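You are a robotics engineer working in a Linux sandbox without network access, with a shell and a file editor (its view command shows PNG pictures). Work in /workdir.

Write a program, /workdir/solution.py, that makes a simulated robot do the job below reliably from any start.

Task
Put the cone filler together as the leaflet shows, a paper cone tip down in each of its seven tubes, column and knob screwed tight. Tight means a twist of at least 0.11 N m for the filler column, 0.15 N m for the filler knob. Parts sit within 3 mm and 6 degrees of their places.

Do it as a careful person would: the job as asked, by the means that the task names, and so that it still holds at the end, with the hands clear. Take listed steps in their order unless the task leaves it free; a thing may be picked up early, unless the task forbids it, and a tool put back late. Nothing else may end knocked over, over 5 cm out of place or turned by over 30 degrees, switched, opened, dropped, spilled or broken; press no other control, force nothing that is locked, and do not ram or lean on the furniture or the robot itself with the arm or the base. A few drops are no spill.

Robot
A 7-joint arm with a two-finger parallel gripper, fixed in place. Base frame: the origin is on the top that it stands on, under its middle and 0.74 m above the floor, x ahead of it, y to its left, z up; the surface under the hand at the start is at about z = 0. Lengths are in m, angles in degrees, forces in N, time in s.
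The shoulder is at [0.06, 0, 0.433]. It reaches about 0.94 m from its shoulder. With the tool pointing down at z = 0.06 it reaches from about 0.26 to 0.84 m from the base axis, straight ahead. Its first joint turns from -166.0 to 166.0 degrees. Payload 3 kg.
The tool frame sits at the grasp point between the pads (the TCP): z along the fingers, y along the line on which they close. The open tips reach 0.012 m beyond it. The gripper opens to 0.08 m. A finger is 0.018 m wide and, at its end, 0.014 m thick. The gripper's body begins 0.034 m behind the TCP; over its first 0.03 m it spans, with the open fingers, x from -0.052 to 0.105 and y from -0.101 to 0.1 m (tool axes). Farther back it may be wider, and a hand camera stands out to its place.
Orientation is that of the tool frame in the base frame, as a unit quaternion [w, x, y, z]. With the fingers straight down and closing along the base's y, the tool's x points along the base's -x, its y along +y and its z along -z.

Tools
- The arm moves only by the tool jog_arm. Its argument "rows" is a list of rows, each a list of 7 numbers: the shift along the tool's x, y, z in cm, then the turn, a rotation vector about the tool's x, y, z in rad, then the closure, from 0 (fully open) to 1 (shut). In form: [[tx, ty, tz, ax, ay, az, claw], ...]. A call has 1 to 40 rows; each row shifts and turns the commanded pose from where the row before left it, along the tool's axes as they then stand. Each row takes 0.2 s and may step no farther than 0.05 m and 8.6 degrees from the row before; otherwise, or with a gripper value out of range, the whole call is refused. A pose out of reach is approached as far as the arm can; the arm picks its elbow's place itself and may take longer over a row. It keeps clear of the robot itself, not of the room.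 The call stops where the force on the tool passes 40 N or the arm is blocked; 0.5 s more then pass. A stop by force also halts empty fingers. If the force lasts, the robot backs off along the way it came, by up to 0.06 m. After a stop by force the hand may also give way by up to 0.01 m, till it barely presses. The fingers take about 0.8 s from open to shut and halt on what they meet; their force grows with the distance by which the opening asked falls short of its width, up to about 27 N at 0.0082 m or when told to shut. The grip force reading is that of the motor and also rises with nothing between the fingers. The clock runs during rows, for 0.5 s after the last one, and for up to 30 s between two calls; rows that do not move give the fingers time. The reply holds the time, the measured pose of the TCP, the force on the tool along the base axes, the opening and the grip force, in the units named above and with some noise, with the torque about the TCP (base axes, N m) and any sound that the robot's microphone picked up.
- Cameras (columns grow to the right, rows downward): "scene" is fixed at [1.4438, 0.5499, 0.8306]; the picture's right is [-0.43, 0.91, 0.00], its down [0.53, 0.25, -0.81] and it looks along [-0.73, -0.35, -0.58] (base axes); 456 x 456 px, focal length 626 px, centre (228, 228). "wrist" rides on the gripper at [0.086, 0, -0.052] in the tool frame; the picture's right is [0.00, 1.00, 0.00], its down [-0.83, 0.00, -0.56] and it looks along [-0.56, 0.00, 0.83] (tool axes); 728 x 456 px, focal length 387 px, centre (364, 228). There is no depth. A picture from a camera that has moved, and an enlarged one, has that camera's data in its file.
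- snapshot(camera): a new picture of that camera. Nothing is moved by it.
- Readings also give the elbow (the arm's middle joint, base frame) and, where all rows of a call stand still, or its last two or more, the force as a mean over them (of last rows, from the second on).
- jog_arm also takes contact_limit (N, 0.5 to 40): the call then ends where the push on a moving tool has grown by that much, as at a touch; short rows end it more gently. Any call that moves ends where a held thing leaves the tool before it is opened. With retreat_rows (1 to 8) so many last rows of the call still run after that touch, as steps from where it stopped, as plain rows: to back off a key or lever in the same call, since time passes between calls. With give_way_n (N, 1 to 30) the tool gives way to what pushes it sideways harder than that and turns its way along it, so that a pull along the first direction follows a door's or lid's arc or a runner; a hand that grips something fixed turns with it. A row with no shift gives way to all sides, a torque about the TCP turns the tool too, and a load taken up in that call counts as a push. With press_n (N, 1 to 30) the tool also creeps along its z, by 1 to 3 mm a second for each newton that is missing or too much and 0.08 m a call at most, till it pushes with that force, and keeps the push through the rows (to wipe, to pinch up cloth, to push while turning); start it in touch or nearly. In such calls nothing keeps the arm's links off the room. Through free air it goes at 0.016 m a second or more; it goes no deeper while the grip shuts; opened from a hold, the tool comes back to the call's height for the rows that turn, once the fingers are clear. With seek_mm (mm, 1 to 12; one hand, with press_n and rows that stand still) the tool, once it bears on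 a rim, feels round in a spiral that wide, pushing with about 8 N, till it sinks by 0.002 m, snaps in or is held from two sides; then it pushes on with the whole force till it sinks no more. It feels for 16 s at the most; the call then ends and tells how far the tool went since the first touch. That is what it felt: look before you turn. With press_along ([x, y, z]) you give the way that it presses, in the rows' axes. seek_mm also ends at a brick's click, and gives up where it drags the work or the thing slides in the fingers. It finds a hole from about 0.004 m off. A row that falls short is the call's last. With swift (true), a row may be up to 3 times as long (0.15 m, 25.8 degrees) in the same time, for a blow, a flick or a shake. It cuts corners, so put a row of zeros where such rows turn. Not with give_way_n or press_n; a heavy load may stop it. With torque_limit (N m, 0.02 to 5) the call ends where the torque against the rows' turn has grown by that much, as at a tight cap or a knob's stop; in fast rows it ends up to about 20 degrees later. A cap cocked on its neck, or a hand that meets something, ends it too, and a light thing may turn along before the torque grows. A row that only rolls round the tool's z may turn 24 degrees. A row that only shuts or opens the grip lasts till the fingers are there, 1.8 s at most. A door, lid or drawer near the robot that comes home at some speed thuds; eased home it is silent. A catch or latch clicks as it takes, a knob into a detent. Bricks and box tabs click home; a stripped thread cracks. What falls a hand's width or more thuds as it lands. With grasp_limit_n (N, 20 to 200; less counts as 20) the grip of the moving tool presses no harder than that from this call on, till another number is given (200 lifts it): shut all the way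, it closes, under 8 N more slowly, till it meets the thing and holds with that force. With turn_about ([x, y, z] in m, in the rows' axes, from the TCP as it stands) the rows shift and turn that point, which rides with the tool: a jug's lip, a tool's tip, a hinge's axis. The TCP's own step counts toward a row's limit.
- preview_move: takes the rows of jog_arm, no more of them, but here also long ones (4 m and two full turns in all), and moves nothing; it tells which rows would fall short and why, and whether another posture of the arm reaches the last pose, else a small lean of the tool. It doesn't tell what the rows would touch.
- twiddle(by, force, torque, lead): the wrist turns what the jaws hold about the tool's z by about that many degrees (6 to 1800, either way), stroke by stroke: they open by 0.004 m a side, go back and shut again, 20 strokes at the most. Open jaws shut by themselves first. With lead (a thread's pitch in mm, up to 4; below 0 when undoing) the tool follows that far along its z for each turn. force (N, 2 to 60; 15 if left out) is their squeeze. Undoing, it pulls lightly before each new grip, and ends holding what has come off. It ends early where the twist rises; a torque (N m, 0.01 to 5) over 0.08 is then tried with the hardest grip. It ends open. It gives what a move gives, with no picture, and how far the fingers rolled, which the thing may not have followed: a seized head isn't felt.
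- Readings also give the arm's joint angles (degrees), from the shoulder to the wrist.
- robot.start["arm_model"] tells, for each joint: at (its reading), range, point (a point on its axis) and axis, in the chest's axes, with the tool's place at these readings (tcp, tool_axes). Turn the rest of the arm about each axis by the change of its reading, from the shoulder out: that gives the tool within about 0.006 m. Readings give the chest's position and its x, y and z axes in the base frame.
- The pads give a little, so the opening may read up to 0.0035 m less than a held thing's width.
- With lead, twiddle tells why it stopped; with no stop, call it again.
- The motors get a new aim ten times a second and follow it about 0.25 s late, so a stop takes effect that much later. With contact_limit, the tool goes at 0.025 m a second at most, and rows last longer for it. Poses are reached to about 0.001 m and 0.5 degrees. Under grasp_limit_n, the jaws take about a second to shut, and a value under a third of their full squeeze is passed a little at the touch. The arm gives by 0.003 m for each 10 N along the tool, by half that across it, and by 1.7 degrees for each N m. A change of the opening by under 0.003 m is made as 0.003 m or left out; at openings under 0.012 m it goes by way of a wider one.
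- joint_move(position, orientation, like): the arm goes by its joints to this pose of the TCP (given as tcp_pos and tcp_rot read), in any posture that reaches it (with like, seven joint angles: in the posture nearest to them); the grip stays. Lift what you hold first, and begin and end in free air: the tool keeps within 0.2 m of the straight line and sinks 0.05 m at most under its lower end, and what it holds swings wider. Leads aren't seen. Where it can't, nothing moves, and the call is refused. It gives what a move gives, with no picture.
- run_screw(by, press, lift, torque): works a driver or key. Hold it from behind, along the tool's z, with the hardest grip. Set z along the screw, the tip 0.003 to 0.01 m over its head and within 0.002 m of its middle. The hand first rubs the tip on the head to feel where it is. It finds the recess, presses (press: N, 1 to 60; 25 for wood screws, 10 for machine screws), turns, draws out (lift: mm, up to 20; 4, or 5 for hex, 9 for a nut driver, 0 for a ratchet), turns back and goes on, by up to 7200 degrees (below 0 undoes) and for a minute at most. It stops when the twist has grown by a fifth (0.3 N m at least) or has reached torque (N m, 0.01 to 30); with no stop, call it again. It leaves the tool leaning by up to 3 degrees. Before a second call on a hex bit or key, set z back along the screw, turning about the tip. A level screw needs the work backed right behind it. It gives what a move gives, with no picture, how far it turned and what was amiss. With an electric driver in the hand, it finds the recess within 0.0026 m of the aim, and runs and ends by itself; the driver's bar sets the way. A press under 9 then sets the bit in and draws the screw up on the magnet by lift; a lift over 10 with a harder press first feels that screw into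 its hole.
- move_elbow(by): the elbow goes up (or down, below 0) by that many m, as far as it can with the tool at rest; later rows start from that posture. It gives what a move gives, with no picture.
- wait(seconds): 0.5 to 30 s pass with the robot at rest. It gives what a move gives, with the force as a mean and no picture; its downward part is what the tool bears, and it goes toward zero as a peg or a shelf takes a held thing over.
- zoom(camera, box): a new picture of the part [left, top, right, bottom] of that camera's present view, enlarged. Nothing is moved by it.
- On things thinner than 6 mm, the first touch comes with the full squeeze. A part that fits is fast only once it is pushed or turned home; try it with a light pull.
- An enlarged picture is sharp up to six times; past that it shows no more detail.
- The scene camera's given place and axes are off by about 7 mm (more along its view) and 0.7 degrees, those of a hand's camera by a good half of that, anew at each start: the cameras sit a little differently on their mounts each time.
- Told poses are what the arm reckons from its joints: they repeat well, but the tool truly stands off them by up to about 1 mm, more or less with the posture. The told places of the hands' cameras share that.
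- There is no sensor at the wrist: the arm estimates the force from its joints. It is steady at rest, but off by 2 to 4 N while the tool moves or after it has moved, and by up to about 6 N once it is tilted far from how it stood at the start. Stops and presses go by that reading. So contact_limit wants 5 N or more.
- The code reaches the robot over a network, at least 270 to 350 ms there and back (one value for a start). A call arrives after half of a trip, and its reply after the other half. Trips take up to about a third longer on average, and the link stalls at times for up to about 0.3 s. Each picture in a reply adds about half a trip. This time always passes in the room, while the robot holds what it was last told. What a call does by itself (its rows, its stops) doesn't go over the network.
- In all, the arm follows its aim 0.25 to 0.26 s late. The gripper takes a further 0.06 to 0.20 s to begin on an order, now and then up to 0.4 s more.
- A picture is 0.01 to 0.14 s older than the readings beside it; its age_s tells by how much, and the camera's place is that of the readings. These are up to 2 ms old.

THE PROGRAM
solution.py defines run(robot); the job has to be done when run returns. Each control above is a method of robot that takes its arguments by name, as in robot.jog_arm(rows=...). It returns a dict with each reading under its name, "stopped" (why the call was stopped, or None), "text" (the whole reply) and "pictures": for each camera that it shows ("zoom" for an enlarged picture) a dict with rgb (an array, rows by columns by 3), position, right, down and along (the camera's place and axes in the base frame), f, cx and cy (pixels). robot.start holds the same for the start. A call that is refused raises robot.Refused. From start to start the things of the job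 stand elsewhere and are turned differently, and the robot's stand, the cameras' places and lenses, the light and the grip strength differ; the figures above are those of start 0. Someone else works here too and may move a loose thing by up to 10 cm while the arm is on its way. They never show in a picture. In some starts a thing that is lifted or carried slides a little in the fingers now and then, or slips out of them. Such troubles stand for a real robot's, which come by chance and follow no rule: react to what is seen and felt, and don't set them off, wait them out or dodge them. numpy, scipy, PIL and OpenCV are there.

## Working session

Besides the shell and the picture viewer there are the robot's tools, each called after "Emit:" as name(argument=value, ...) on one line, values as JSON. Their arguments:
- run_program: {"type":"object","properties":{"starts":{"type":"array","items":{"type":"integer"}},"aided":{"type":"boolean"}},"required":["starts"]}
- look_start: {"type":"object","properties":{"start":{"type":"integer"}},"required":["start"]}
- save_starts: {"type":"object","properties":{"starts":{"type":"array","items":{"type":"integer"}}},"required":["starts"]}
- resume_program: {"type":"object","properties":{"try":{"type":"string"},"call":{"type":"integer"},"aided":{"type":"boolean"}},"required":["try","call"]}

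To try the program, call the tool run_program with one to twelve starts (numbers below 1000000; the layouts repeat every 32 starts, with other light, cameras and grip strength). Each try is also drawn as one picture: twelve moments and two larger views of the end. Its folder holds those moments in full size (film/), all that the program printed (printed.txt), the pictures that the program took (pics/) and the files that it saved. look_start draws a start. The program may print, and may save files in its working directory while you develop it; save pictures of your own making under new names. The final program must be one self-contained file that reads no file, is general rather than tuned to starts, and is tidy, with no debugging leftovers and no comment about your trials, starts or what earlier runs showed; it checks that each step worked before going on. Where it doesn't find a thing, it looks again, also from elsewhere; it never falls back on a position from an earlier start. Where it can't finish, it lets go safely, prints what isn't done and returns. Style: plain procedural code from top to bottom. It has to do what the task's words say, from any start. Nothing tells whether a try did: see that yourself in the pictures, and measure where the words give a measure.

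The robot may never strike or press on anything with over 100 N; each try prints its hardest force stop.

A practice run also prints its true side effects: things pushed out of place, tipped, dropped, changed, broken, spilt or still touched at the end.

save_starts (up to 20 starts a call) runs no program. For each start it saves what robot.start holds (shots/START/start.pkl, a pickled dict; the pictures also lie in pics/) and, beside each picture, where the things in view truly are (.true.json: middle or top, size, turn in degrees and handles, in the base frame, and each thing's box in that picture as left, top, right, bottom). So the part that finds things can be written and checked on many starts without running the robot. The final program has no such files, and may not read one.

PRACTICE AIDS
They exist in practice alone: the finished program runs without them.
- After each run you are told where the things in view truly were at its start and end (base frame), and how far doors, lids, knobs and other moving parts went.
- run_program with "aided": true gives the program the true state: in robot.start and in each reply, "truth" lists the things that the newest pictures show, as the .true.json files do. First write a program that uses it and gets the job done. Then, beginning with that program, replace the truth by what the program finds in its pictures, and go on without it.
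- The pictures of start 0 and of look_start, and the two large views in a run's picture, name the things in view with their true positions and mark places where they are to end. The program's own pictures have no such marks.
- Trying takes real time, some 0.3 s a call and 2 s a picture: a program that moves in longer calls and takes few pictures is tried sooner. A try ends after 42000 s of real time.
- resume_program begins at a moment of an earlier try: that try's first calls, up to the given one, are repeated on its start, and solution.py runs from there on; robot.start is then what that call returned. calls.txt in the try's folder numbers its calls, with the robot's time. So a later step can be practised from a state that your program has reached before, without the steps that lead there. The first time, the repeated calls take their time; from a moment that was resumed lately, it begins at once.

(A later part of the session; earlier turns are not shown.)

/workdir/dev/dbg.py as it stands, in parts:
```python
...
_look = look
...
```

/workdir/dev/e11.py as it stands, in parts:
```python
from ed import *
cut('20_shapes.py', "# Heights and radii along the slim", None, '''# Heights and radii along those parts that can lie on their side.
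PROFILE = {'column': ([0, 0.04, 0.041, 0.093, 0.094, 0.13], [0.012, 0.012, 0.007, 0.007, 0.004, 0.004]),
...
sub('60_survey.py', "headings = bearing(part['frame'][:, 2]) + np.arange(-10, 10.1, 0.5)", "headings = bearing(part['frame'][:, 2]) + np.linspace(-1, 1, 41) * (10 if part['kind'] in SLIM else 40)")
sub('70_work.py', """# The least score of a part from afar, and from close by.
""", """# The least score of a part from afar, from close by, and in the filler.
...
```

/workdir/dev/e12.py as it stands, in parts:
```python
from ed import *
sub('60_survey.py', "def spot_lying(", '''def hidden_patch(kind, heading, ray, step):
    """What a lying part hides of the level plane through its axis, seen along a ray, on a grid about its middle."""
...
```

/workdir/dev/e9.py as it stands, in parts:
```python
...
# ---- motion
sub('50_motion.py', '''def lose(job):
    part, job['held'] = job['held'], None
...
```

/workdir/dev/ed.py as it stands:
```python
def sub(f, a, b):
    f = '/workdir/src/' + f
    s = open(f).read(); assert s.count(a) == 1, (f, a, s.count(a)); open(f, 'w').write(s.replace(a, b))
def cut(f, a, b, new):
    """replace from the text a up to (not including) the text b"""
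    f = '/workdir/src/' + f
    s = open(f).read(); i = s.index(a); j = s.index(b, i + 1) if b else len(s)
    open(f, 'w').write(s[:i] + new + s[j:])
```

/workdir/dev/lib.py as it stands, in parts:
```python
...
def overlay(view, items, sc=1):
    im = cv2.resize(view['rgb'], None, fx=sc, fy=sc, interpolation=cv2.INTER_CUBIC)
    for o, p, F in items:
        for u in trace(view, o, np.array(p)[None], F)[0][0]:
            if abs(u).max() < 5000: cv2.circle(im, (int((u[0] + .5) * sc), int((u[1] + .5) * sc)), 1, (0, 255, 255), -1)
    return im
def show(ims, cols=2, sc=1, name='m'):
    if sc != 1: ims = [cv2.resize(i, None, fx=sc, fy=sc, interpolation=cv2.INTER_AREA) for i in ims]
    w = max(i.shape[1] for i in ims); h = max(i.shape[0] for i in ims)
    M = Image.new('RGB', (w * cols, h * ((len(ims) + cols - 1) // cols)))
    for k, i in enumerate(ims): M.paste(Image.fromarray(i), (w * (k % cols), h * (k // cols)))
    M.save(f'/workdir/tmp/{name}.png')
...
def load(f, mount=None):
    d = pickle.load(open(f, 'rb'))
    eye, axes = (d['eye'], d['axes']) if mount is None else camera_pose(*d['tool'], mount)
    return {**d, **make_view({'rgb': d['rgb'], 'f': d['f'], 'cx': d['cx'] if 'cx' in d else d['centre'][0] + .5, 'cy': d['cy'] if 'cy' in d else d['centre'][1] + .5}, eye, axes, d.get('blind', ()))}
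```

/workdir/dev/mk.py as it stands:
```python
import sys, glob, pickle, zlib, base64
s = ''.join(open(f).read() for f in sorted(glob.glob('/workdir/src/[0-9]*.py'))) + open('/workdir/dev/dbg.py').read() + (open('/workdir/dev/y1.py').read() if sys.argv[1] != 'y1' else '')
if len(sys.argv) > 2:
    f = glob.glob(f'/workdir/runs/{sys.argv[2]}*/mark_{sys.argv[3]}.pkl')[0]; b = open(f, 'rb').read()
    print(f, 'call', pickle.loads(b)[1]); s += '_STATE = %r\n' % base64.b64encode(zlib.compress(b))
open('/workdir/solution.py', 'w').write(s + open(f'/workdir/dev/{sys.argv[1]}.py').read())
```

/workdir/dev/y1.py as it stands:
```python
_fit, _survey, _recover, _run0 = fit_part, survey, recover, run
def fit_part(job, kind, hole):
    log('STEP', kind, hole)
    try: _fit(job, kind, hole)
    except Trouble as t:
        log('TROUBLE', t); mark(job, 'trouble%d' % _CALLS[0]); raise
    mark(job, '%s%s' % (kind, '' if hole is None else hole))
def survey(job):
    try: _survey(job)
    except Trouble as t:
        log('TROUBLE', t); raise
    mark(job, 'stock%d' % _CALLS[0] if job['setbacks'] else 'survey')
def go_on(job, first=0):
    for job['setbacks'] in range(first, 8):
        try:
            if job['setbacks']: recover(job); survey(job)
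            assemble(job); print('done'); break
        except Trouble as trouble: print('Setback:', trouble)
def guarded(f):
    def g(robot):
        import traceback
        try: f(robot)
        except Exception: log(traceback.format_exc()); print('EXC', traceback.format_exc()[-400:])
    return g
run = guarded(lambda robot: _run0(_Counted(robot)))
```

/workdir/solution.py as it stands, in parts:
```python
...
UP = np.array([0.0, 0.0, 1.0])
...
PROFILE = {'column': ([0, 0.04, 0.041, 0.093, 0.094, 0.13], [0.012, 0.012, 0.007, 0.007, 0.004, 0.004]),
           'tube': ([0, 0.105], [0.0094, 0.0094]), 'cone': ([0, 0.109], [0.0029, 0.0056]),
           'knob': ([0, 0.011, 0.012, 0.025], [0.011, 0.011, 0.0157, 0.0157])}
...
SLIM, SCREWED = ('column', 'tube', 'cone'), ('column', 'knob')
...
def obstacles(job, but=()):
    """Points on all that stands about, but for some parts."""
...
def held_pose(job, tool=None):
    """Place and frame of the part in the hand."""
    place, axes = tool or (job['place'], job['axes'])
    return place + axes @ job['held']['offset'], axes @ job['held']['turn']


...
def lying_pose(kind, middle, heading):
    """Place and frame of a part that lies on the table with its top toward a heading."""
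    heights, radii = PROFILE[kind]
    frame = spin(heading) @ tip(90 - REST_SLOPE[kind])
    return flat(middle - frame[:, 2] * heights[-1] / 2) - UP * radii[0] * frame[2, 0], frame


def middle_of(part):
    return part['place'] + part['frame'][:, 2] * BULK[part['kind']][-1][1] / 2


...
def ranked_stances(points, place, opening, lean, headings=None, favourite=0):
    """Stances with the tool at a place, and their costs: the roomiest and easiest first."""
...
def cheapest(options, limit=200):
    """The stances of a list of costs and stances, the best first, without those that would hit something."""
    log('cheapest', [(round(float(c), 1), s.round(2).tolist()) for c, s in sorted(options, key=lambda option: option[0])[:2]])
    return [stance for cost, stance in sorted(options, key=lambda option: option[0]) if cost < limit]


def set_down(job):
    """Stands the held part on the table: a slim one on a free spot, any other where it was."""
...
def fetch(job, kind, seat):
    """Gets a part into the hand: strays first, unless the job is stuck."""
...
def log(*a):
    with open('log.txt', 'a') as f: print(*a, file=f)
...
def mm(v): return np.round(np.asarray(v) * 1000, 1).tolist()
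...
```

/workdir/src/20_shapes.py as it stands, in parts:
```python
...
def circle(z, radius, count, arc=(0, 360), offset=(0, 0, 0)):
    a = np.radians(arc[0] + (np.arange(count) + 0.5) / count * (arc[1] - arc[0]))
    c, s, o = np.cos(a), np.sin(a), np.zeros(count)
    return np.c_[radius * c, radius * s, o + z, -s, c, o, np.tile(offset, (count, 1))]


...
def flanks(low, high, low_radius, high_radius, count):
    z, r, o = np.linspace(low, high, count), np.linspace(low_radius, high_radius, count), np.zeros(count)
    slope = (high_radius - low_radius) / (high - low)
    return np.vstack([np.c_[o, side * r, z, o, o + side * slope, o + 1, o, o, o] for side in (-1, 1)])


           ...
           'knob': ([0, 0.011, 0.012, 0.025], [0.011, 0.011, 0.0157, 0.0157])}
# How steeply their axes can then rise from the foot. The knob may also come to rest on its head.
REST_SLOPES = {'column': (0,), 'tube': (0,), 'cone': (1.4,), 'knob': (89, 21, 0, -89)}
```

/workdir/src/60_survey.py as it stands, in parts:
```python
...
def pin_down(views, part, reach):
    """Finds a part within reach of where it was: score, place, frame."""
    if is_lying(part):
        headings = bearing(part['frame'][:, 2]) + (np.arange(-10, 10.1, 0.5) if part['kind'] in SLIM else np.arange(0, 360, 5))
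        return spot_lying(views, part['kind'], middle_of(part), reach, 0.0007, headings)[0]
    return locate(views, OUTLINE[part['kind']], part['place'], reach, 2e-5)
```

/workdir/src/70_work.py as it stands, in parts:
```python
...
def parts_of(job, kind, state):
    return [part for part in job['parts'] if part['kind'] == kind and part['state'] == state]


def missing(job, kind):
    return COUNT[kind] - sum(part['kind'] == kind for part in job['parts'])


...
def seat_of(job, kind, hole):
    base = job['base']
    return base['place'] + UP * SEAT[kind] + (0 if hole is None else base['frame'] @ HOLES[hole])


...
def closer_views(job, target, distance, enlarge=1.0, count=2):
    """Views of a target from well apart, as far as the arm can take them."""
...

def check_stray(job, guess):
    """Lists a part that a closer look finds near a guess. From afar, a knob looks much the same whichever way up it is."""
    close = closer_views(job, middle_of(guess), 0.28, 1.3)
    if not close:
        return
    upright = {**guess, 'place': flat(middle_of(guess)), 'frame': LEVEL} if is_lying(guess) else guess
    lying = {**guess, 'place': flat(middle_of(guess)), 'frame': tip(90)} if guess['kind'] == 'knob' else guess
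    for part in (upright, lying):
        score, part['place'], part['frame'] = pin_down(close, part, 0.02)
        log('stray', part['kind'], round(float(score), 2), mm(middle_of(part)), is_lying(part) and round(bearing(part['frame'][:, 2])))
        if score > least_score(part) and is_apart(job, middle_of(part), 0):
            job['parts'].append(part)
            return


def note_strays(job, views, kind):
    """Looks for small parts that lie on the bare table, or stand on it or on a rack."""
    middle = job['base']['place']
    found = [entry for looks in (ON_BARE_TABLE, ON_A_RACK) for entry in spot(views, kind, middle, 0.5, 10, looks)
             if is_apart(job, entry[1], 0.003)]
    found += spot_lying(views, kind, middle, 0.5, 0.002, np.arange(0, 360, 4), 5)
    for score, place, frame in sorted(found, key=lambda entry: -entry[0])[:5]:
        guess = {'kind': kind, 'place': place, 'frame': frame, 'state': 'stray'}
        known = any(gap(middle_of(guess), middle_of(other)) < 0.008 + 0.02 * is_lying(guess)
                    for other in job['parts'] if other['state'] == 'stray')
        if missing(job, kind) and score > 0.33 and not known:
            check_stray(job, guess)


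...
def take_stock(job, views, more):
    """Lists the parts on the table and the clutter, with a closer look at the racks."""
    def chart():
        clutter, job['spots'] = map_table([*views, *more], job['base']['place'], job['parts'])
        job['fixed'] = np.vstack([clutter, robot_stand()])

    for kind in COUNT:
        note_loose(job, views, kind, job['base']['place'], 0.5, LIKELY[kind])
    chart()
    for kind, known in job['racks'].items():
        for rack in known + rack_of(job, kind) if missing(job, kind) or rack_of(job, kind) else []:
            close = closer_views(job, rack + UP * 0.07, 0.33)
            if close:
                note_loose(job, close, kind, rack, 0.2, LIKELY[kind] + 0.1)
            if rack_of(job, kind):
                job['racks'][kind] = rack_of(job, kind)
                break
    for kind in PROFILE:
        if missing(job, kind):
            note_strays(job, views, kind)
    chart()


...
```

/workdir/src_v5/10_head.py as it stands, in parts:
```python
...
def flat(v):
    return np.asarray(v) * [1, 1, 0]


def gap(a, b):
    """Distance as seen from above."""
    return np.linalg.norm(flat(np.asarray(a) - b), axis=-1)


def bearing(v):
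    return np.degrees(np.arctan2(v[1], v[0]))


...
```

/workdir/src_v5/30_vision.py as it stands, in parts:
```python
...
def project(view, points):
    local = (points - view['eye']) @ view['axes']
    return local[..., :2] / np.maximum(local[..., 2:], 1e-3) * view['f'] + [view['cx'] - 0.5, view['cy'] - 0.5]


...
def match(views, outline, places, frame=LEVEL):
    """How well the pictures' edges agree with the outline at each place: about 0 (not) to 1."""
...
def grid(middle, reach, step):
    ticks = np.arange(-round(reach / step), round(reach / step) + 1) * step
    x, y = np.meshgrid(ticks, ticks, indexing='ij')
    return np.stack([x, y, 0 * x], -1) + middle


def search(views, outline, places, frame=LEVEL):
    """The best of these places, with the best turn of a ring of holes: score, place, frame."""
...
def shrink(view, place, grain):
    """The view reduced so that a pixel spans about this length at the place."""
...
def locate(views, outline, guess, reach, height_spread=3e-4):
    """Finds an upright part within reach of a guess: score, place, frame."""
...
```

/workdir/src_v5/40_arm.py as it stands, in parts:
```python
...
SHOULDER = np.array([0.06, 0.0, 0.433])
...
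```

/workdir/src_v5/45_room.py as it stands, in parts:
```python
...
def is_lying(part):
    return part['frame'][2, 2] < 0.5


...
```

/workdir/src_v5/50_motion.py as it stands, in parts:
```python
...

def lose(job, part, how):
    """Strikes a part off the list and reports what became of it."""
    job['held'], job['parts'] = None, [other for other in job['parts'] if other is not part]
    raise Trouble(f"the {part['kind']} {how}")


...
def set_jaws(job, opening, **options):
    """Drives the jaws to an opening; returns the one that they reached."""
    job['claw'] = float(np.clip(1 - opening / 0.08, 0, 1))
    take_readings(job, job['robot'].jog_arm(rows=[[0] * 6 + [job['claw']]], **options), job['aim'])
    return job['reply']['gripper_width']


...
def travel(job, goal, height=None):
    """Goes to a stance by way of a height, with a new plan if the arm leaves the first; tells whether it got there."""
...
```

```bash
cd /workdir/dev; python3 - <<'E'
from ed import *
cut('70_work.py','def check_stray','        score, part[','''def check_stray(job, guess):
    """Lists a part that a closer look finds near a guess. From afar, a knob looks much the same whichever way up it is."""
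    close = closer_views(job, middle_of(guess), 0.28, 1.3)
    poses = [(guess['place'], guess['frame'])]
    if guess['kind'] == 'knob':
        poses = [lying_pose('knob', middle_of(guess), 0, slope) for slope in (90, 0)]
    for place, frame in poses if close else []:
        part = {'kind': guess['kind'], 'place': place, 'frame': frame, 'state': 'stray'}
''')
sub('70_work.py',"np.arange(0, 360, 4), 5)","np.arange(0, 360, 4 if kind in SLIM else 30), 5)")
sub('70_work.py',"guess = {'kind': kind, 'place': place, 'frame': frame, 'state': 'stray'}","guess = {'kind': kind, 'place': place, 'frame': frame}")
sub('70_work.py','''    for kind in PROFILE:
        if missing(job, kind):
''','''    for knob in parts_of(job, 'knob', 'loose') if job['setbacks'] else []:
        forget(job, knob)
        check_stray(job, knob)
    for kind in PROFILE:
        if missing(job, kind):
''')
sub('50_motion.py','''def lose(job, part, how):
    """Strikes a part off the list and reports what became of it."""
    job['held'], job['parts'] = None, [other for other in job['parts'] if other is not part]
''','''def forget(job, part):
    job['parts'] = [other for other in job['parts'] if other is not part]


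def lose(job, part, how):
    """Strikes a part off the list and reports what became of it."""
    job['held'] = None
    forget(job, part)
''')
E
cat > y5.py <<'E'

def assemble(job):
    rng = job.setdefault('rng', np.random.default_rng(int(abs(job['base']['place'][0]) * 1e6)))
    todo = job.setdefault('todo', ['knob'] * 5)
    while todo:
        kind = todo[0]
        seat = seat_of(job, kind, None)
        if job['held'] and job['held']['kind'] != kind: set_down(job)
        if not job['held']: fetch(job, kind, seat)
        todo.pop(0)
        log('GOT', len(todo), 'stalled', job['stalled'])
        job['stalled'] = 0
        if len(todo) < 1: set_down(job); continue
        points = obstacles(job)
        lean = float(rng.uniform(38, 50))
        opts = [o for spot in job['spots'][:3] for o in ranked_stances(points, spot + UP * 0.05, 0.054, lean)[:3]]
        st = cheapest(opts)
        st = st[rng.integers(min(len(st), 4))]
        travel(job, st)
        log('DROP', kind, mm(held_pose(job)[0]))
        part = job['held']; job['held'] = None
        set_jaws(job, 0.05)
        lose(job, part, 'dropped')
    job['stalled'] = 100
_take_stock = take_stock
def take_stock(job, views, more):
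    _take_stock(job, views, more)
    log('HAVE', [(p['state'], round(float(np.degrees(np.arcsin(p['frame'][2, 2])))), np.round(p['place'][:2], 3).tolist()) for p in job['parts'] if p['kind'] == 'knob'], missing(job, 'tube'), missing(job, 'cone'))
E
cd ..; python3 dev/mk.py y5; python3 -c "import ast;ast.parse(open('solution.py').read())"
```

```text
(no output)
```

Emit:
run_program(starts=[2,5,7,12])

```text
start 2: the program ran to its end; ended at 952 s after 364 calls; force stops 0; side effects: none; picture: runs/047_start2/film.png
truly, at the start (base frame, m): filler base middle [0.267, -0.371, 0.017], turned -137.0 degrees; guide disc middle [0.455, -0.541, 0.011], turned -10.0 degrees; cone tube middle [0.581, -0.422, 0.059], turned 127.0 degrees; paper cone middle [0.328, -0.144, 0.061], turned 121.0 degrees; cone tube middle [0.556, -0.388, 0.059], turned 127.0 degrees; paper cone middle [0.306, -0.108, 0.061], turned 121.0 degrees; cone tube middle [0.531, -0.355, 0.059], turned 127.0 degrees; paper cone middle [0.284, -0.072, 0.061], turned 121.0 degrees; cone tube middle [0.505, -0.321, 0.059], turned 127.0 degrees; paper cone middle [0.262, -0.036, 0.061], turned 121.0 degrees; cone tube middle [0.529, -0.435, 0.059], turned 127.0 degrees; paper cone middle [0.274, -0.152, 0.061], turned 121.0 degrees; cone tube middle [0.503, -0.402, 0.059], turned 127.0 degrees; paper cone middle [0.252, -0.116, 0.061], turned 121.0 degrees; cone tube middle [0.478, -0.368, 0.059], turned 127.0 degrees; paper cone middle [0.231, -0.08, 0.061], turned 121.0 degrees
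truly, at the end (base frame, m): filler base middle [0.267, -0.371, 0.017], turned -137.0 degrees; guide disc middle [0.455, -0.541, 0.011], turned -10.0 degrees; cone tube middle [0.581, -0.422, 0.059], turned 127.0 degrees; paper cone middle [0.328, -0.144, 0.061], turned 121.0 degrees; cone tube middle [0.556, -0.388, 0.059], turned 127.0 degrees; paper cone middle [0.306, -0.108, 0.061], turned 121.0 degrees; cone tube middle [0.531, -0.355, 0.059], turned 127.0 degrees; paper cone middle [0.284, -0.072, 0.061], turned 121.0 degrees; cone tube middle [0.505, -0.321, 0.059], turned 127.0 degrees; paper cone middle [0.262, -0.036, 0.061], turned 121.0 degrees; cone tube middle [0.529, -0.435, 0.059], turned 127.0 degrees; paper cone middle [0.274, -0.152, 0.061], turned 121.0 degrees; cone tube middle [0.503, -0.402, 0.059], turned 127.0 degrees; paper cone middle [0.252, -0.116, 0.061], turned 121.0 degrees; cone tube middle [0.478, -0.368, 0.059], turned 127.0 degrees; paper cone middle [0.231, -0.08, 0.061], turned 121.0 degrees
Setback: the knob dropped
Setback: the knob dropped
Setback: no knob was found
Setback: no knob was found
Setback: no knob was found
Setback: no knob was found
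Setback: no knob was found
Not done: column, disc, tube 1, tube 2, tube 3, tube 4, tube 5, tube 6, tube 7, cone 1, cone 2, cone 3, cone 4, cone 5, cone 6, cone 7, dish, knob

start 5: the program ran to its end; ended at 540 s after 259 calls; force stops 0; side effects: none; picture: runs/047_start5/film.png
truly, at the start (base frame, m): filler base middle [0.471, 0.069, 0.017], turned 179.0 degrees; guide disc middle [0.793, -0.047, 0.011], turned 83.0 degrees; cone tube middle [0.824, 0.188, 0.059], turned 167.0 degrees; paper cone middle [0.306, 0.196, 0.061], turned 171.0 degrees; cone tube middle [0.783, 0.197, 0.059], turned 167.0 degrees; paper cone middle [0.264, 0.203, 0.061], turned 171.0 degrees; cone tube middle [0.742, 0.207, 0.059], turned 167.0 degrees; paper cone middle [0.223, 0.209, 0.061], turned 171.0 degrees; cone tube middle [0.701, 0.216, 0.059], turned 167.0 degrees; paper cone middle [0.181, 0.216, 0.061], turned 171.0 degrees; cone tube middle [0.793, 0.144, 0.059], turned 167.0 degrees; paper cone middle [0.278, 0.15, 0.061], turned 171.0 degrees; cone tube middle [0.752, 0.153, 0.059], turned 167.0 degrees; paper cone middle [0.236, 0.157, 0.061], turned 171.0 degrees; cone tube middle [0.711, 0.162, 0.059], turned 167.0 degrees; paper cone middle [0.195, 0.163, 0.061], turned 171.0 degrees
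truly, at the end (base frame, m): filler base middle [0.471, 0.069, 0.017], turned 179.0 degrees; guide disc middle [0.793, -0.047, 0.011], turned 83.0 degrees; cone tube middle [0.824, 0.188, 0.059], turned 167.0 degrees; paper cone middle [0.306, 0.196, 0.061], turned 171.0 degrees; cone tube middle [0.783, 0.197, 0.059], turned 167.0 degrees; paper cone middle [0.264, 0.203, 0.061], turned 171.0 degrees; cone tube middle [0.742, 0.207, 0.059], turned 167.0 degrees; paper cone middle [0.223, 0.209, 0.061], turned 171.0 degrees; cone tube middle [0.701, 0.216, 0.059], turned 167.0 degrees; paper cone middle [0.181, 0.216, 0.061], turned 171.0 degrees; cone tube middle [0.793, 0.144, 0.059], turned 167.0 degrees; paper cone middle [0.278, 0.15, 0.061], turned 171.0 degrees; cone tube middle [0.752, 0.153, 0.059], turned 167.0 degrees; paper cone middle [0.236, 0.157, 0.061], turned 171.0 degrees; cone tube middle [0.711, 0.162, 0.059], turned 167.0 degrees; paper cone middle [0.195, 0.163, 0.061], turned 171.0 degrees
Setback: the knob dropped
Setback: the knob is not where it was
Setback: the knob is not where it was
Setback: the knob is not where it was
Setback: the knob is not where it was
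Setback: the knob is not where it was
Not done: column, disc, tube 1, tube 2, tube 3, tube 4, tube 5, tube 6, tube 7, cone 1, cone 2, cone 3, cone 4, cone 5, cone 6, cone 7, dish, knob

start 7: the program ran to its end; ended at 473 s after 211 calls; force stops 0; side effects: none; picture: runs/047_start7/film.png
truly, at the start (base frame, m): filler base middle [0.541, 0.013, 0.017], turned -2.0 degrees; guide disc middle [0.717, 0.003, 0.011], turned -16.0 degrees; cone tube middle [0.836, 0.177, 0.059], turned 172.0 degrees; paper cone middle [0.42, 0.263, 0.061], turned -149.0 degrees; cone tube middle [0.795, 0.183, 0.059], turned 172.0 degrees; paper cone middle [0.384, 0.241, 0.061], turned -149.0 degrees; cone tube middle [0.753, 0.189, 0.059], turned 172.0 degrees; paper cone middle [0.348, 0.22, 0.061], turned -149.0 degrees; cone tube middle [0.712, 0.194, 0.059], turned 172.0 degrees; paper cone middle [0.312, 0.198, 0.061], turned -149.0 degrees; cone tube middle [0.809, 0.13, 0.059], turned 172.0 degrees; paper cone middle [0.428, 0.209, 0.061], turned -149.0 degrees; cone tube middle [0.767, 0.136, 0.059], turned 172.0 degrees; paper cone middle [0.392, 0.187, 0.061], turned -149.0 degrees; cone tube middle [0.725, 0.142, 0.059], turned 172.0 degrees; paper cone middle [0.356, 0.166, 0.061], turned -149.0 degrees
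truly, at the end (base frame, m): filler base middle [0.541, 0.013, 0.017], turned -2.0 degrees; guide disc middle [0.717, 0.003, 0.011], turned -16.0 degrees; cone tube middle [0.836, 0.177, 0.059], turned 172.0 degrees; paper cone middle [0.42, 0.263, 0.061], turned -149.0 degrees; cone tube middle [0.795, 0.183, 0.059], turned 172.0 degrees; paper cone middle [0.384, 0.241, 0.061], turned -149.0 degrees; cone tube middle [0.753, 0.189, 0.059], turned 172.0 degrees; paper cone middle [0.348, 0.22, 0.061], turned -149.0 degrees; cone tube middle [0.712, 0.194, 0.059], turned 172.0 degrees; paper cone middle [0.312, 0.198, 0.061], turned -149.0 degrees; cone tube middle [0.809, 0.13, 0.059], turned 172.0 degrees; paper cone middle [0.428, 0.209, 0.061], turned -149.0 degrees; cone tube middle [0.767, 0.136, 0.059], turned 172.0 degrees; paper cone middle [0.392, 0.187, 0.061], turned -149.0 degrees; cone tube middle [0.725, 0.142, 0.059], turned 172.0 degrees; paper cone middle [0.356, 0.166, 0.061], turned -149.0 degrees
Setback: the knob dropped
Setback: the knob is out of reach
Setback: the knob is out of reach
Setback: the knob is out of reach
Setback: the knob is out of reach
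Setback: the knob is out of reach
Not done: column, disc, tube 1, tube 2, tube 3, tube 4, tube 5, tube 6, tube 7, cone 1, cone 2, cone 3, cone 4, cone 5, cone 6, cone 7, dish, knob

start 12: the program ran to its end; ended at 497 s after 236 calls; force stops 0; side effects: none; picture: runs/047_start12/film.png
truly, at the start (base frame, m): filler base middle [0.428, -0.12, 0.017], turned 13.0 degrees; guide disc middle [0.216, 0.069, 0.011], turned -36.0 degrees; cone tube middle [0.104, -0.21, 0.059], turned -7.0 degrees; paper cone middle [0.614, -0.304, 0.061], turned 9.0 degrees; cone tube middle [0.146, -0.215, 0.059], turned -7.0 degrees; paper cone middle [0.655, -0.297, 0.061], turned 9.0 degrees; cone tube middle [0.187, -0.22, 0.059], turned -7.0 degrees; paper cone middle [0.697, -0.291, 0.061], turned 9.0 degrees; cone tube middle [0.229, -0.226, 0.059], turned -7.0 degrees; paper cone middle [0.738, -0.284, 0.061], turned 9.0 degrees; cone tube middle [0.131, -0.163, 0.059], turned -7.0 degrees; paper cone middle [0.627, -0.251, 0.061], turned 9.0 degrees; cone tube middle [0.173, -0.168, 0.059], turned -7.0 degrees; paper cone middle [0.668, -0.245, 0.061], turned 9.0 degrees; cone tube middle [0.215, -0.174, 0.059], turned -7.0 degrees; paper cone middle [0.71, -0.238, 0.061], turned 9.0 degrees
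truly, at the end (base frame, m): filler base middle [0.428, -0.12, 0.017], turned 13.0 degrees; guide disc middle [0.216, 0.069, 0.011], turned -36.0 degrees; cone tube middle [0.104, -0.21, 0.059], turned -7.0 degrees; paper cone middle [0.614, -0.304, 0.061], turned 9.0 degrees; cone tube middle [0.146, -0.215, 0.059], turned -7.0 degrees; paper cone middle [0.655, -0.297, 0.061], turned 9.0 degrees; cone tube middle [0.187, -0.22, 0.059], turned -7.0 degrees; paper cone middle [0.697, -0.291, 0.061], turned 9.0 degrees; cone tube middle [0.229, -0.226, 0.059], turned -7.0 degrees; paper cone middle [0.738, -0.284, 0.061], turned 9.0 degrees; cone tube middle [0.131, -0.163, 0.059], turned -7.0 degrees; paper cone middle [0.627, -0.251, 0.061], turned 9.0 degrees; cone tube middle [0.173, -0.168, 0.059], turned -7.0 degrees; paper cone middle [0.668, -0.245, 0.061], turned 9.0 degrees; cone tube middle [0.215, -0.174, 0.059], turned -7.0 degrees; paper cone middle [0.71, -0.238, 0.061], turned 9.0 degrees
Setback: the knob dropped
Setback: the knob is not where it was
Setback: the knob is not where it was
Setback: the knob is not where it was
Setback: the knob is not where it was
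Setback: the knob is not where it was
Not done: column, disc, tube 1, tube 2, tube 3, tube 4, tube 5, tube 6, tube 7, cone 1, cone 2, cone 3, cone 4, cone 5, cone 6, cone 7, dish, knob
```

```bash
cd /workdir; for s in 2 5 7 12; do echo == $s; grep '^stray knob\|^sight\|^GOT\|^DROP\|^HAVE\|^cheapest' runs/047_start$s/log.txt | cut -c1-130 | sed -n 4,24p; done
```

```text
== 2
GOT 4 stalled 0
cheapest [(0.3, [0.3, -0.53, 0.05, -41.98, 39.96]), (0.4, [0.3, -0.53, 0.05, -29.98, 39.96])]
DROP knob [285.5, -525.1, 34.2]
stray knob 0.37 [297.0, -538.6, 12.5] False
stray knob 0.78 [297.4, -535.1, 15.7] -40
HAVE [('stray', 0, [0.288, -0.527])] 0 0
cheapest [(3.3, [0.3, -0.54, 0.02, -40.0, 42.0]), (6.0, [0.3, -0.54, 0.02, 140.0, -22.0])]
cheapest [(3.3, [0.3, -0.54, 0.02, -40.0, 42.0]), (6.0, [0.3, -0.54, 0.02, 140.0, -22.0])]
cheapest [(2.2, [0.35, -0.48, 0.02, 84.79, -22.0]), (2.3, [0.35, -0.48, 0.02, 72.79, -22.0])]
sight knob 0.94 [0.4, 1.2, 0.0] [346.6, -481.9, 0.0]
sight knob 0.89 [0.5, -1.1, 0.0] [347.2, -483.0, 0.0]
GOT 3 stalled 1
cheapest [(0.2, [0.35, -0.48, 0.05, -59.21, 45.06]), (0.3, [0.35, -0.48, 0.05, -47.21, 45.06])]
DROP knob [338.5, -468.5, 35.7]
stray knob 0.46 [380.4, -509.7, 12.5] False
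stray knob 0.67 [379.5, -505.2, 12.7] False
stray knob 0.46 [380.7, -509.8, 12.5] False
stray knob 0.67 [380.1, -505.2, 12.7] False
stray knob 0.26 [60.9, -426.6, 12.5] False
stray knob 0.18 [60.5, -410.2, 15.7] 45
stray knob 0.35 [168.3, -529.6, 12.5] False
== 5
GOT 4 stalled 0
cheapest [(0.5, [0.55, -0.07, 0.05, 15.7, 38.74]), (0.5, [0.55, -0.07, 0.05, 27.7, 38.74])]
DROP knob [499.9, -87.2, 34.5]
stray knob 0.51 [566.4, -50.9, 12.5] False
stray knob 0.76 [570.3, -50.4, 12.7] False
HAVE [('stray', 89, [0.57, -0.05])] 0 0
sight knob 0.67 [-7.2, 5.6, 0.0] [563.3, -44.8, 0.2]
stray knob 0.48 [566.5, -49.3, 12.5] False
stray knob 0.76 [570.3, -50.3, 12.7] False
HAVE [('stray', 89, [0.57, -0.05])] 0 0
sight knob 0.59 [-8.2, 7.1, 0.0] [562.3, -43.2, 0.2]
stray knob 0.5 [566.6, -49.4, 12.5] False
stray knob 0.76 [570.3, -50.4, 12.7] False
HAVE [('stray', 89, [0.57, -0.05])] 0 0
sight knob 0.57 [-8.4, 5.8, -0.0] [562.0, -44.7, 0.2]
stray knob 0.45 [566.2, -48.7, 12.5] False
stray knob 0.74 [570.3, -50.4, 12.7] False
HAVE [('stray', 89, [0.57, -0.05])] 0 0
sight knob 0.67 [-7.2, 6.2, -0.0] [563.2, -44.3, 0.2]
stray knob 0.48 [566.3, -49.6, 12.5] False
stray knob 0.76 [569.6, -50.3, 12.7] False
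== 7
GOT 4 stalled 0
cheapest [(0.9, [0.41, -0.08, 0.05, 35.67, 42.85]), (1.0, [0.41, 0.07, 0.05, -0.19, 42.85])]
DROP knob [398.0, 72.9, 32.7]
stray knob 0.4 [401.6, 99.0, 12.5] False
stray knob 0.78 [399.4, 99.3, 15.7] 45
HAVE [('stray', 0, [0.391, 0.09])] 0 0
cheapest [(503421.2, [0.4, 0.1, 0.02, 225.0, -22.0]), (40071839.3, [0.4, 0.1, 0.02, 45.0, 42.0])]
cheapest [(636.2, [0.4, 0.1, 0.02, 225.0, 30.0]), (18090.9, [0.4, 0.1, 0.02, 45.0, -15.0])]
stray knob 0.39 [402.1, 99.2, 12.5] False
stray knob 0.78 [400.1, 99.3, 15.7] 45
HAVE [('stray', 0, [0.391, 0.09])] 0 0
cheapest [(609828.0, [0.4, 0.1, 0.02, 225.0, -22.0]), (46026838.8, [0.4, 0.1, 0.02, 45.0, 42.0])]
cheapest [(577.6, [0.4, 0.1, 0.02, 225.0, 30.0]), (22859.4, [0.4, 0.1, 0.02, 45.0, -15.0])]
stray knob 0.42 [402.0, 98.9, 12.5] False
stray knob 0.78 [400.1, 99.3, 15.7] 45
HAVE [('stray', 0, [0.391, 0.09])] 0 0
cheapest [(565806.1, [0.4, 0.1, 0.02, 225.0, -22.0]), (43604119.0, [0.4, 0.1, 0.02, 45.0, 42.0])]
cheapest [(550.2, [0.4, 0.1, 0.02, 225.0, 30.0]), (21144.3, [0.4, 0.1, 0.02, 45.0, -15.0])]
stray knob 0.4 [402.0, 98.6, 12.5] False
stray knob 0.78 [400.1, 99.3, 15.7] 45
HAVE [('stray', 0, [0.391, 0.09])] 0 0
== 12
GOT 4 stalled 0
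cheapest [(0.7, [0.53, -0.0, 0.05, -36.0, 39.54]), (0.8, [0.53, -0.0, 0.05, -48.0, 39.54])]
DROP knob [521.7, 11.5, 34.4]
stray knob 0.45 [574.9, -18.5, 12.5] False
stray knob 0.77 [570.9, -19.9, 12.7] False
HAVE [('stray', 89, [0.571, -0.02])] 0 0
sight knob 0.65 [4.1, -7.6, 0.0] [574.8, -27.5, 0.2]
stray knob 0.43 [575.1, -18.8, 12.5] False
stray knob 0.76 [570.8, -19.9, 12.7] False
HAVE [('stray', 89, [0.571, -0.02])] 0 0
sight knob 0.65 [4.2, -6.2, -0.0] [574.9, -26.3, 0.2]
stray knob 0.45 [575.1, -19.0, 12.5] False
stray knob 0.76 [570.8, -19.9, 12.7] False
HAVE [('stray', 89, [0.571, -0.02])] 0 0
sight knob 0.62 [5.0, -6.0, -0.0] [575.5, -26.0, 0.2]
stray knob 0.44 [575.4, -20.5, 12.5] False
stray knob 0.75 [570.9, -19.9, 12.7] False
HAVE [('stray', 89, [0.571, -0.02])] 0 0
sight knob 0.65 [3.8, -7.1, -0.0] [574.9, -27.1, 0.2]
stray knob 0.44 [575.0, -18.8, 12.5] False
stray knob 0.76 [570.8, -19.9, 12.7] False
```

```bash
cd /workdir/dev; cat > k3.py <<'E'
from lib import *
import re, lib
from multiprocessing import Pool
cases=[]
for d in sorted(glob.glob('/workdir/runs/04[0567]_start*')):
    looks=[]; seen=[]
    for l in open(d+'/log.txt'):
        if l.startswith('  look'): looks.append(int(l.split()[1]))
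        m=re.match(r'stray knob (?:[\d.]+ )+(\[.*?\])',l)
        if m:
            mid=np.array(eval(m[1]))/1000
            if all(gap(mid,s)>.03 for s in seen): seen.append(mid); cases.append((d,looks[-2:],mid))
O=np.vstack([circle(0,.011,20),circle(0.012,.0157,24),circle(.023,.0157,24),flanks(.002,.009,.011,.011,4),flanks(.014,.021,.0157,.0157,4)])
def f(c):
    d,ks,mid=c
    vs=[load(f'{d}/{k:03d}_look.pkl') for k in ks]; res=[]; t=time.time()
    coarse=[shrink(v,mid,.0008) for v in vs]
    for slope in (21,0,89,-89):
        best=max((search(coarse,O,grid(p,.012,.001),F) for p,F in (lying_pose('knob',mid,h,slope) for h in (range(0,360,6) if abs(slope)<50 else [0]))),key=lambda e:e[0])
        res.append((*best,slope))
    txt=(d[-11:],ks,[(r[3],round(float(r[0]),2),round(bearing(r[2][:,2]))) for r in res],'%.1f'%(time.time()-t))
    s,p,F,slope=max(res,key=lambda r:r[0]); ims=[]
    for v in vs:
        im=overlay(v,[(O,p,F)],2)
        x,y=np.clip((project(v,p+F[:,2]*.0125)*2).astype(int),[90,90],[1456-90,912-90]); ims.append(im[y-90:y+90,x-90:x+90])
    return s,txt,ims
R=Pool(4).map(f,cases)
for s,t,_ in R: print(*t)
show([i for s,t,ims in R if s>.33 for i in ims],6)
E
python3 k3.py
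```

```text
/040_start6 [7, 8] [(21, 0.34, 174), (0, 0.32, 174), (89, 0.36, 0), (-89, 0.41, 0)] 3.2
045_start64 [94, 95] [(21, 0.51, -144), (0, 0.28, -138), (89, 0.52, 0), (-89, 0.54, 0)] 2.9
045_start64 [124, 125] [(21, 0.29, 150), (0, 0.27, 90), (89, 0.27, 0), (-89, 0.25, 0)] 2.0
045_start66 [55, 56] [(21, 0.35, 150), (0, 0.41, 168), (89, 0.41, 0), (-89, 0.45, 0)] 3.2
045_start68 [98, 99] [(21, 0.27, 144), (0, 0.22, 138), (89, 0.13, 0), (-89, 0.13, 0)] 3.6
045_start68 [100, 101] [(21, 0.31, -48), (0, 0.28, 126), (89, 0.27, 0), (-89, 0.17, 0)] 3.2
045_start68 [102, 103] [(21, 0.2, -108), (0, 0.21, -48), (89, 0.39, 0), (-89, 0.29, 0)] 3.9
045_start68 [104, 105] [(21, 0.23, 24), (0, 0.17, 30), (89, 0.39, 0), (-89, 0.29, 0)] 3.2
045_start68 [106, 107] [(21, 0.24, -102), (0, 0.15, 36), (89, 0.4, 0), (-89, 0.3, 0)] 3.6
045_start68 [135, 136] [(21, 0.24, -138), (0, 0.17, 48), (89, 0.39, 0), (-89, 0.25, 0)] 3.2
045_start68 [156, 157] [(21, 0.21, -126), (0, 0.21, 132), (89, 0.44, 0), (-89, 0.34, 0)] 3.2
046_start12 [29, 30] [(21, 0.34, -42), (0, 0.29, -150), (89, 0.36, 0), (-89, 0.44, 0)] 2.1
/046_start2 [29, 30] [(21, 0.34, 24), (0, 0.51, -72), (89, 0.43, 0), (-89, 0.41, 0)] 2.9
/046_start7 [41, 42] [(21, 0.48, 66), (0, 0.29, 66), (89, 0.44, 0), (-89, 0.41, 0)] 3.6
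/046_start7 [55, 56] [(21, 0.38, 42), (0, 0.43, -36), (89, 0.43, 0), (-89, 0.44, 0)] 3.7
047_start12 [29, 30] [(21, 0.38, -6), (0, 0.32, 6), (89, 0.54, 0), (-89, 0.82, 0)] 3.2
/047_start2 [29, 30] [(21, 0.44, -42), (0, 0.28, 120), (89, 0.43, 0), (-89, 0.45, 0)] 3.4
/047_start2 [44, 45] [(21, 0.36, 114), (0, 0.29, -42), (89, 0.53, 0), (-89, 0.79, 0)] 3.4
/047_start2 [48, 49] [(21, 0.35, 66), (0, 0.28, 60), (89, 0.16, 0), (-89, 0.23, 0)] 2.5
/047_start2 [50, 51] [(21, 0.49, -138), (0, 0.29, 42), (89, 0.31, 0), (-89, 0.3, 0)] 3.2
/047_start2 [52, 53] [(21, 0.24, 54), (0, 0.21, -156), (89, 0.24, 0), (-89, 0.21, 0)] 2.7
/047_start2 [98, 99] [(21, 0.27, -30), (0, 0.2, -30), (89, 0.4, 0), (-89, 0.3, 0)] 2.8
/047_start5 [35, 36] [(21, 0.38, -18), (0, 0.34, 12), (89, 0.55, 0), (-89, 0.81, 0)] 3.6
/047_start7 [29, 30] [(21, 0.37, 36), (0, 0.3, 126), (89, 0.41, 0), (-89, 0.44, 0)] 1.8
```

View /workdir/tmp/m.png

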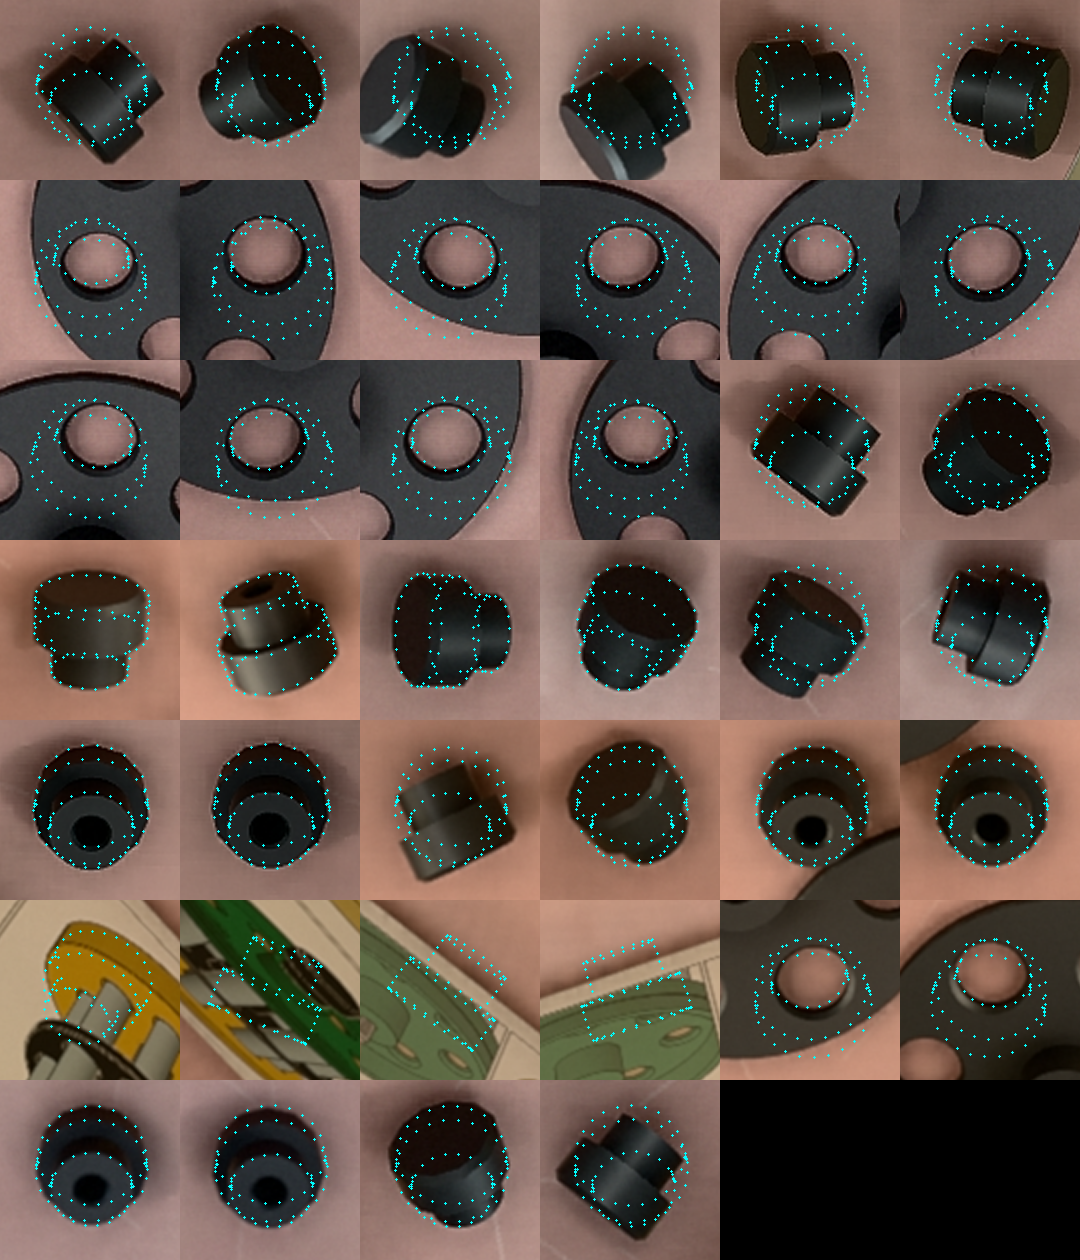

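```bash
cd /workdir/dev; python3 - <<'E'
from ed import *
sub('20_shapes.py','''# How steeply their axes can then rise from the foot. The knob may also come to rest on its head.
REST_SLOPES = {'column': (0,), 'tube': (0,), 'cone': (1.4,), 'knob': (89, 21, 0, -89)}''','''# How steeply their axes can then rise from the foot.
REST_SLOPES = {'column': (0,), 'tube': (0,), 'cone': (1.4,), 'knob': (21, 0)}
KNOB_ON_ITS_HEAD = np.vstack([circle(0.002, 0.0157, 16, (-75, 75)), circle(0.013, 0.0157, 10, (70, 130)),
                              circle(0.013, 0.0157, 10, (230, 290)), circle(0.025, 0.011, 24), circle(0.025, 0.005, 12)])''')
sub('60_survey.py','''    if is_lying(part):
        headings =''','''    if part['frame'][2, 2] < -0.5:
        score, place, _ = locate(views, KNOB_ON_ITS_HEAD, flat(part['place']), reach, 2e-5)
        return score, *lying_pose('knob', place, bearing(place - SHOULDER), -89)
    if is_lying(part):
        headings =''')
sub('70_work.py','for slope in (90, 0)]','for slope in (90, -90, 0)]')
E
cat > k4.py <<'E'
from lib import *
import re
for d in sorted(glob.glob('/workdir/runs/04[0567]_start*')):
    looks=[]; seen=[]
    for l in open(d+'/log.txt'):
        if l.startswith('  look'): looks.append(int(l.split()[1]))
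        m=re.match(r'stray knob (?:[\d.]+ )+(\[.*?\])',l)
        if m:
            mid=np.array(eval(m[1]))/1000
            if all(gap(mid,s)>.03 for s in seen):
                seen.append(mid); vs=[load(f'{d}/{k:03d}_look.pkl') for k in looks[-2:]]
                print(d[-11:],looks[-2:],[round(float(pin_down(vs,dict(zip(('place','frame'),lying_pose('knob',mid,0,s)),kind='knob'),.02)[0]),2) for s in (90,-90,0)])
E
python3 k4.py
```

```text
/040_start6 [7, 8] [0.32, 0.36, 0.77]
045_start64 [94, 95] [0.41, 0.42, 0.84]
045_start64 [124, 125] [0.25, 0.24, 0.22]
045_start66 [55, 56] [0.42, 0.31, 0.83]
045_start68 [98, 99] [0.13, 0.15, 0.22]
045_start68 [100, 101] [0.24, 0.17, 0.2]
045_start68 [102, 103] [0.24, 0.37, 0.38]
045_start68 [104, 105] [0.2, 0.25, 0.33]
045_start68 [106, 107] [0.22, 0.29, 0.32]
045_start68 [135, 136] [0.2, 0.32, 0.32]
045_start68 [156, 157] [0.29, 0.33, 0.38]
046_start12 [29, 30] [0.35, 0.41, 0.79]
/046_start2 [29, 30] [0.52, 0.37, 0.75]
/046_start7 [41, 42] [0.42, 0.4, 0.82]
/046_start7 [55, 56] [0.51, 0.35, 0.76]
047_start12 [29, 30] [0.43, 0.93, 0.75]
/047_start2 [29, 30] [0.37, 0.4, 0.77]
/047_start2 [44, 45] [0.47, 0.89, 0.65]
/047_start2 [48, 49] [0.25, 0.2, 0.18]
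/047_start2 [50, 51] [0.35, 0.26, 0.21]
/047_start2 [52, 53] [0.26, 0.19, 0.18]
/047_start2 [98, 99] [0.26, 0.25, 0.32]
/047_start5 [35, 36] [0.51, 0.93, 0.75]
/047_start7 [29, 30] [0.4, 0.45, 0.78]
```

```bash
cd /workdir; python3 dev/mk.py y5; python3 -c "import ast;ast.parse(open('solution.py').read())"; grep -c KNOB_ON_ITS_HEAD solution.py; ls runs | tail -3
```

```text
2
047_start2
047_start5
047_start7
```

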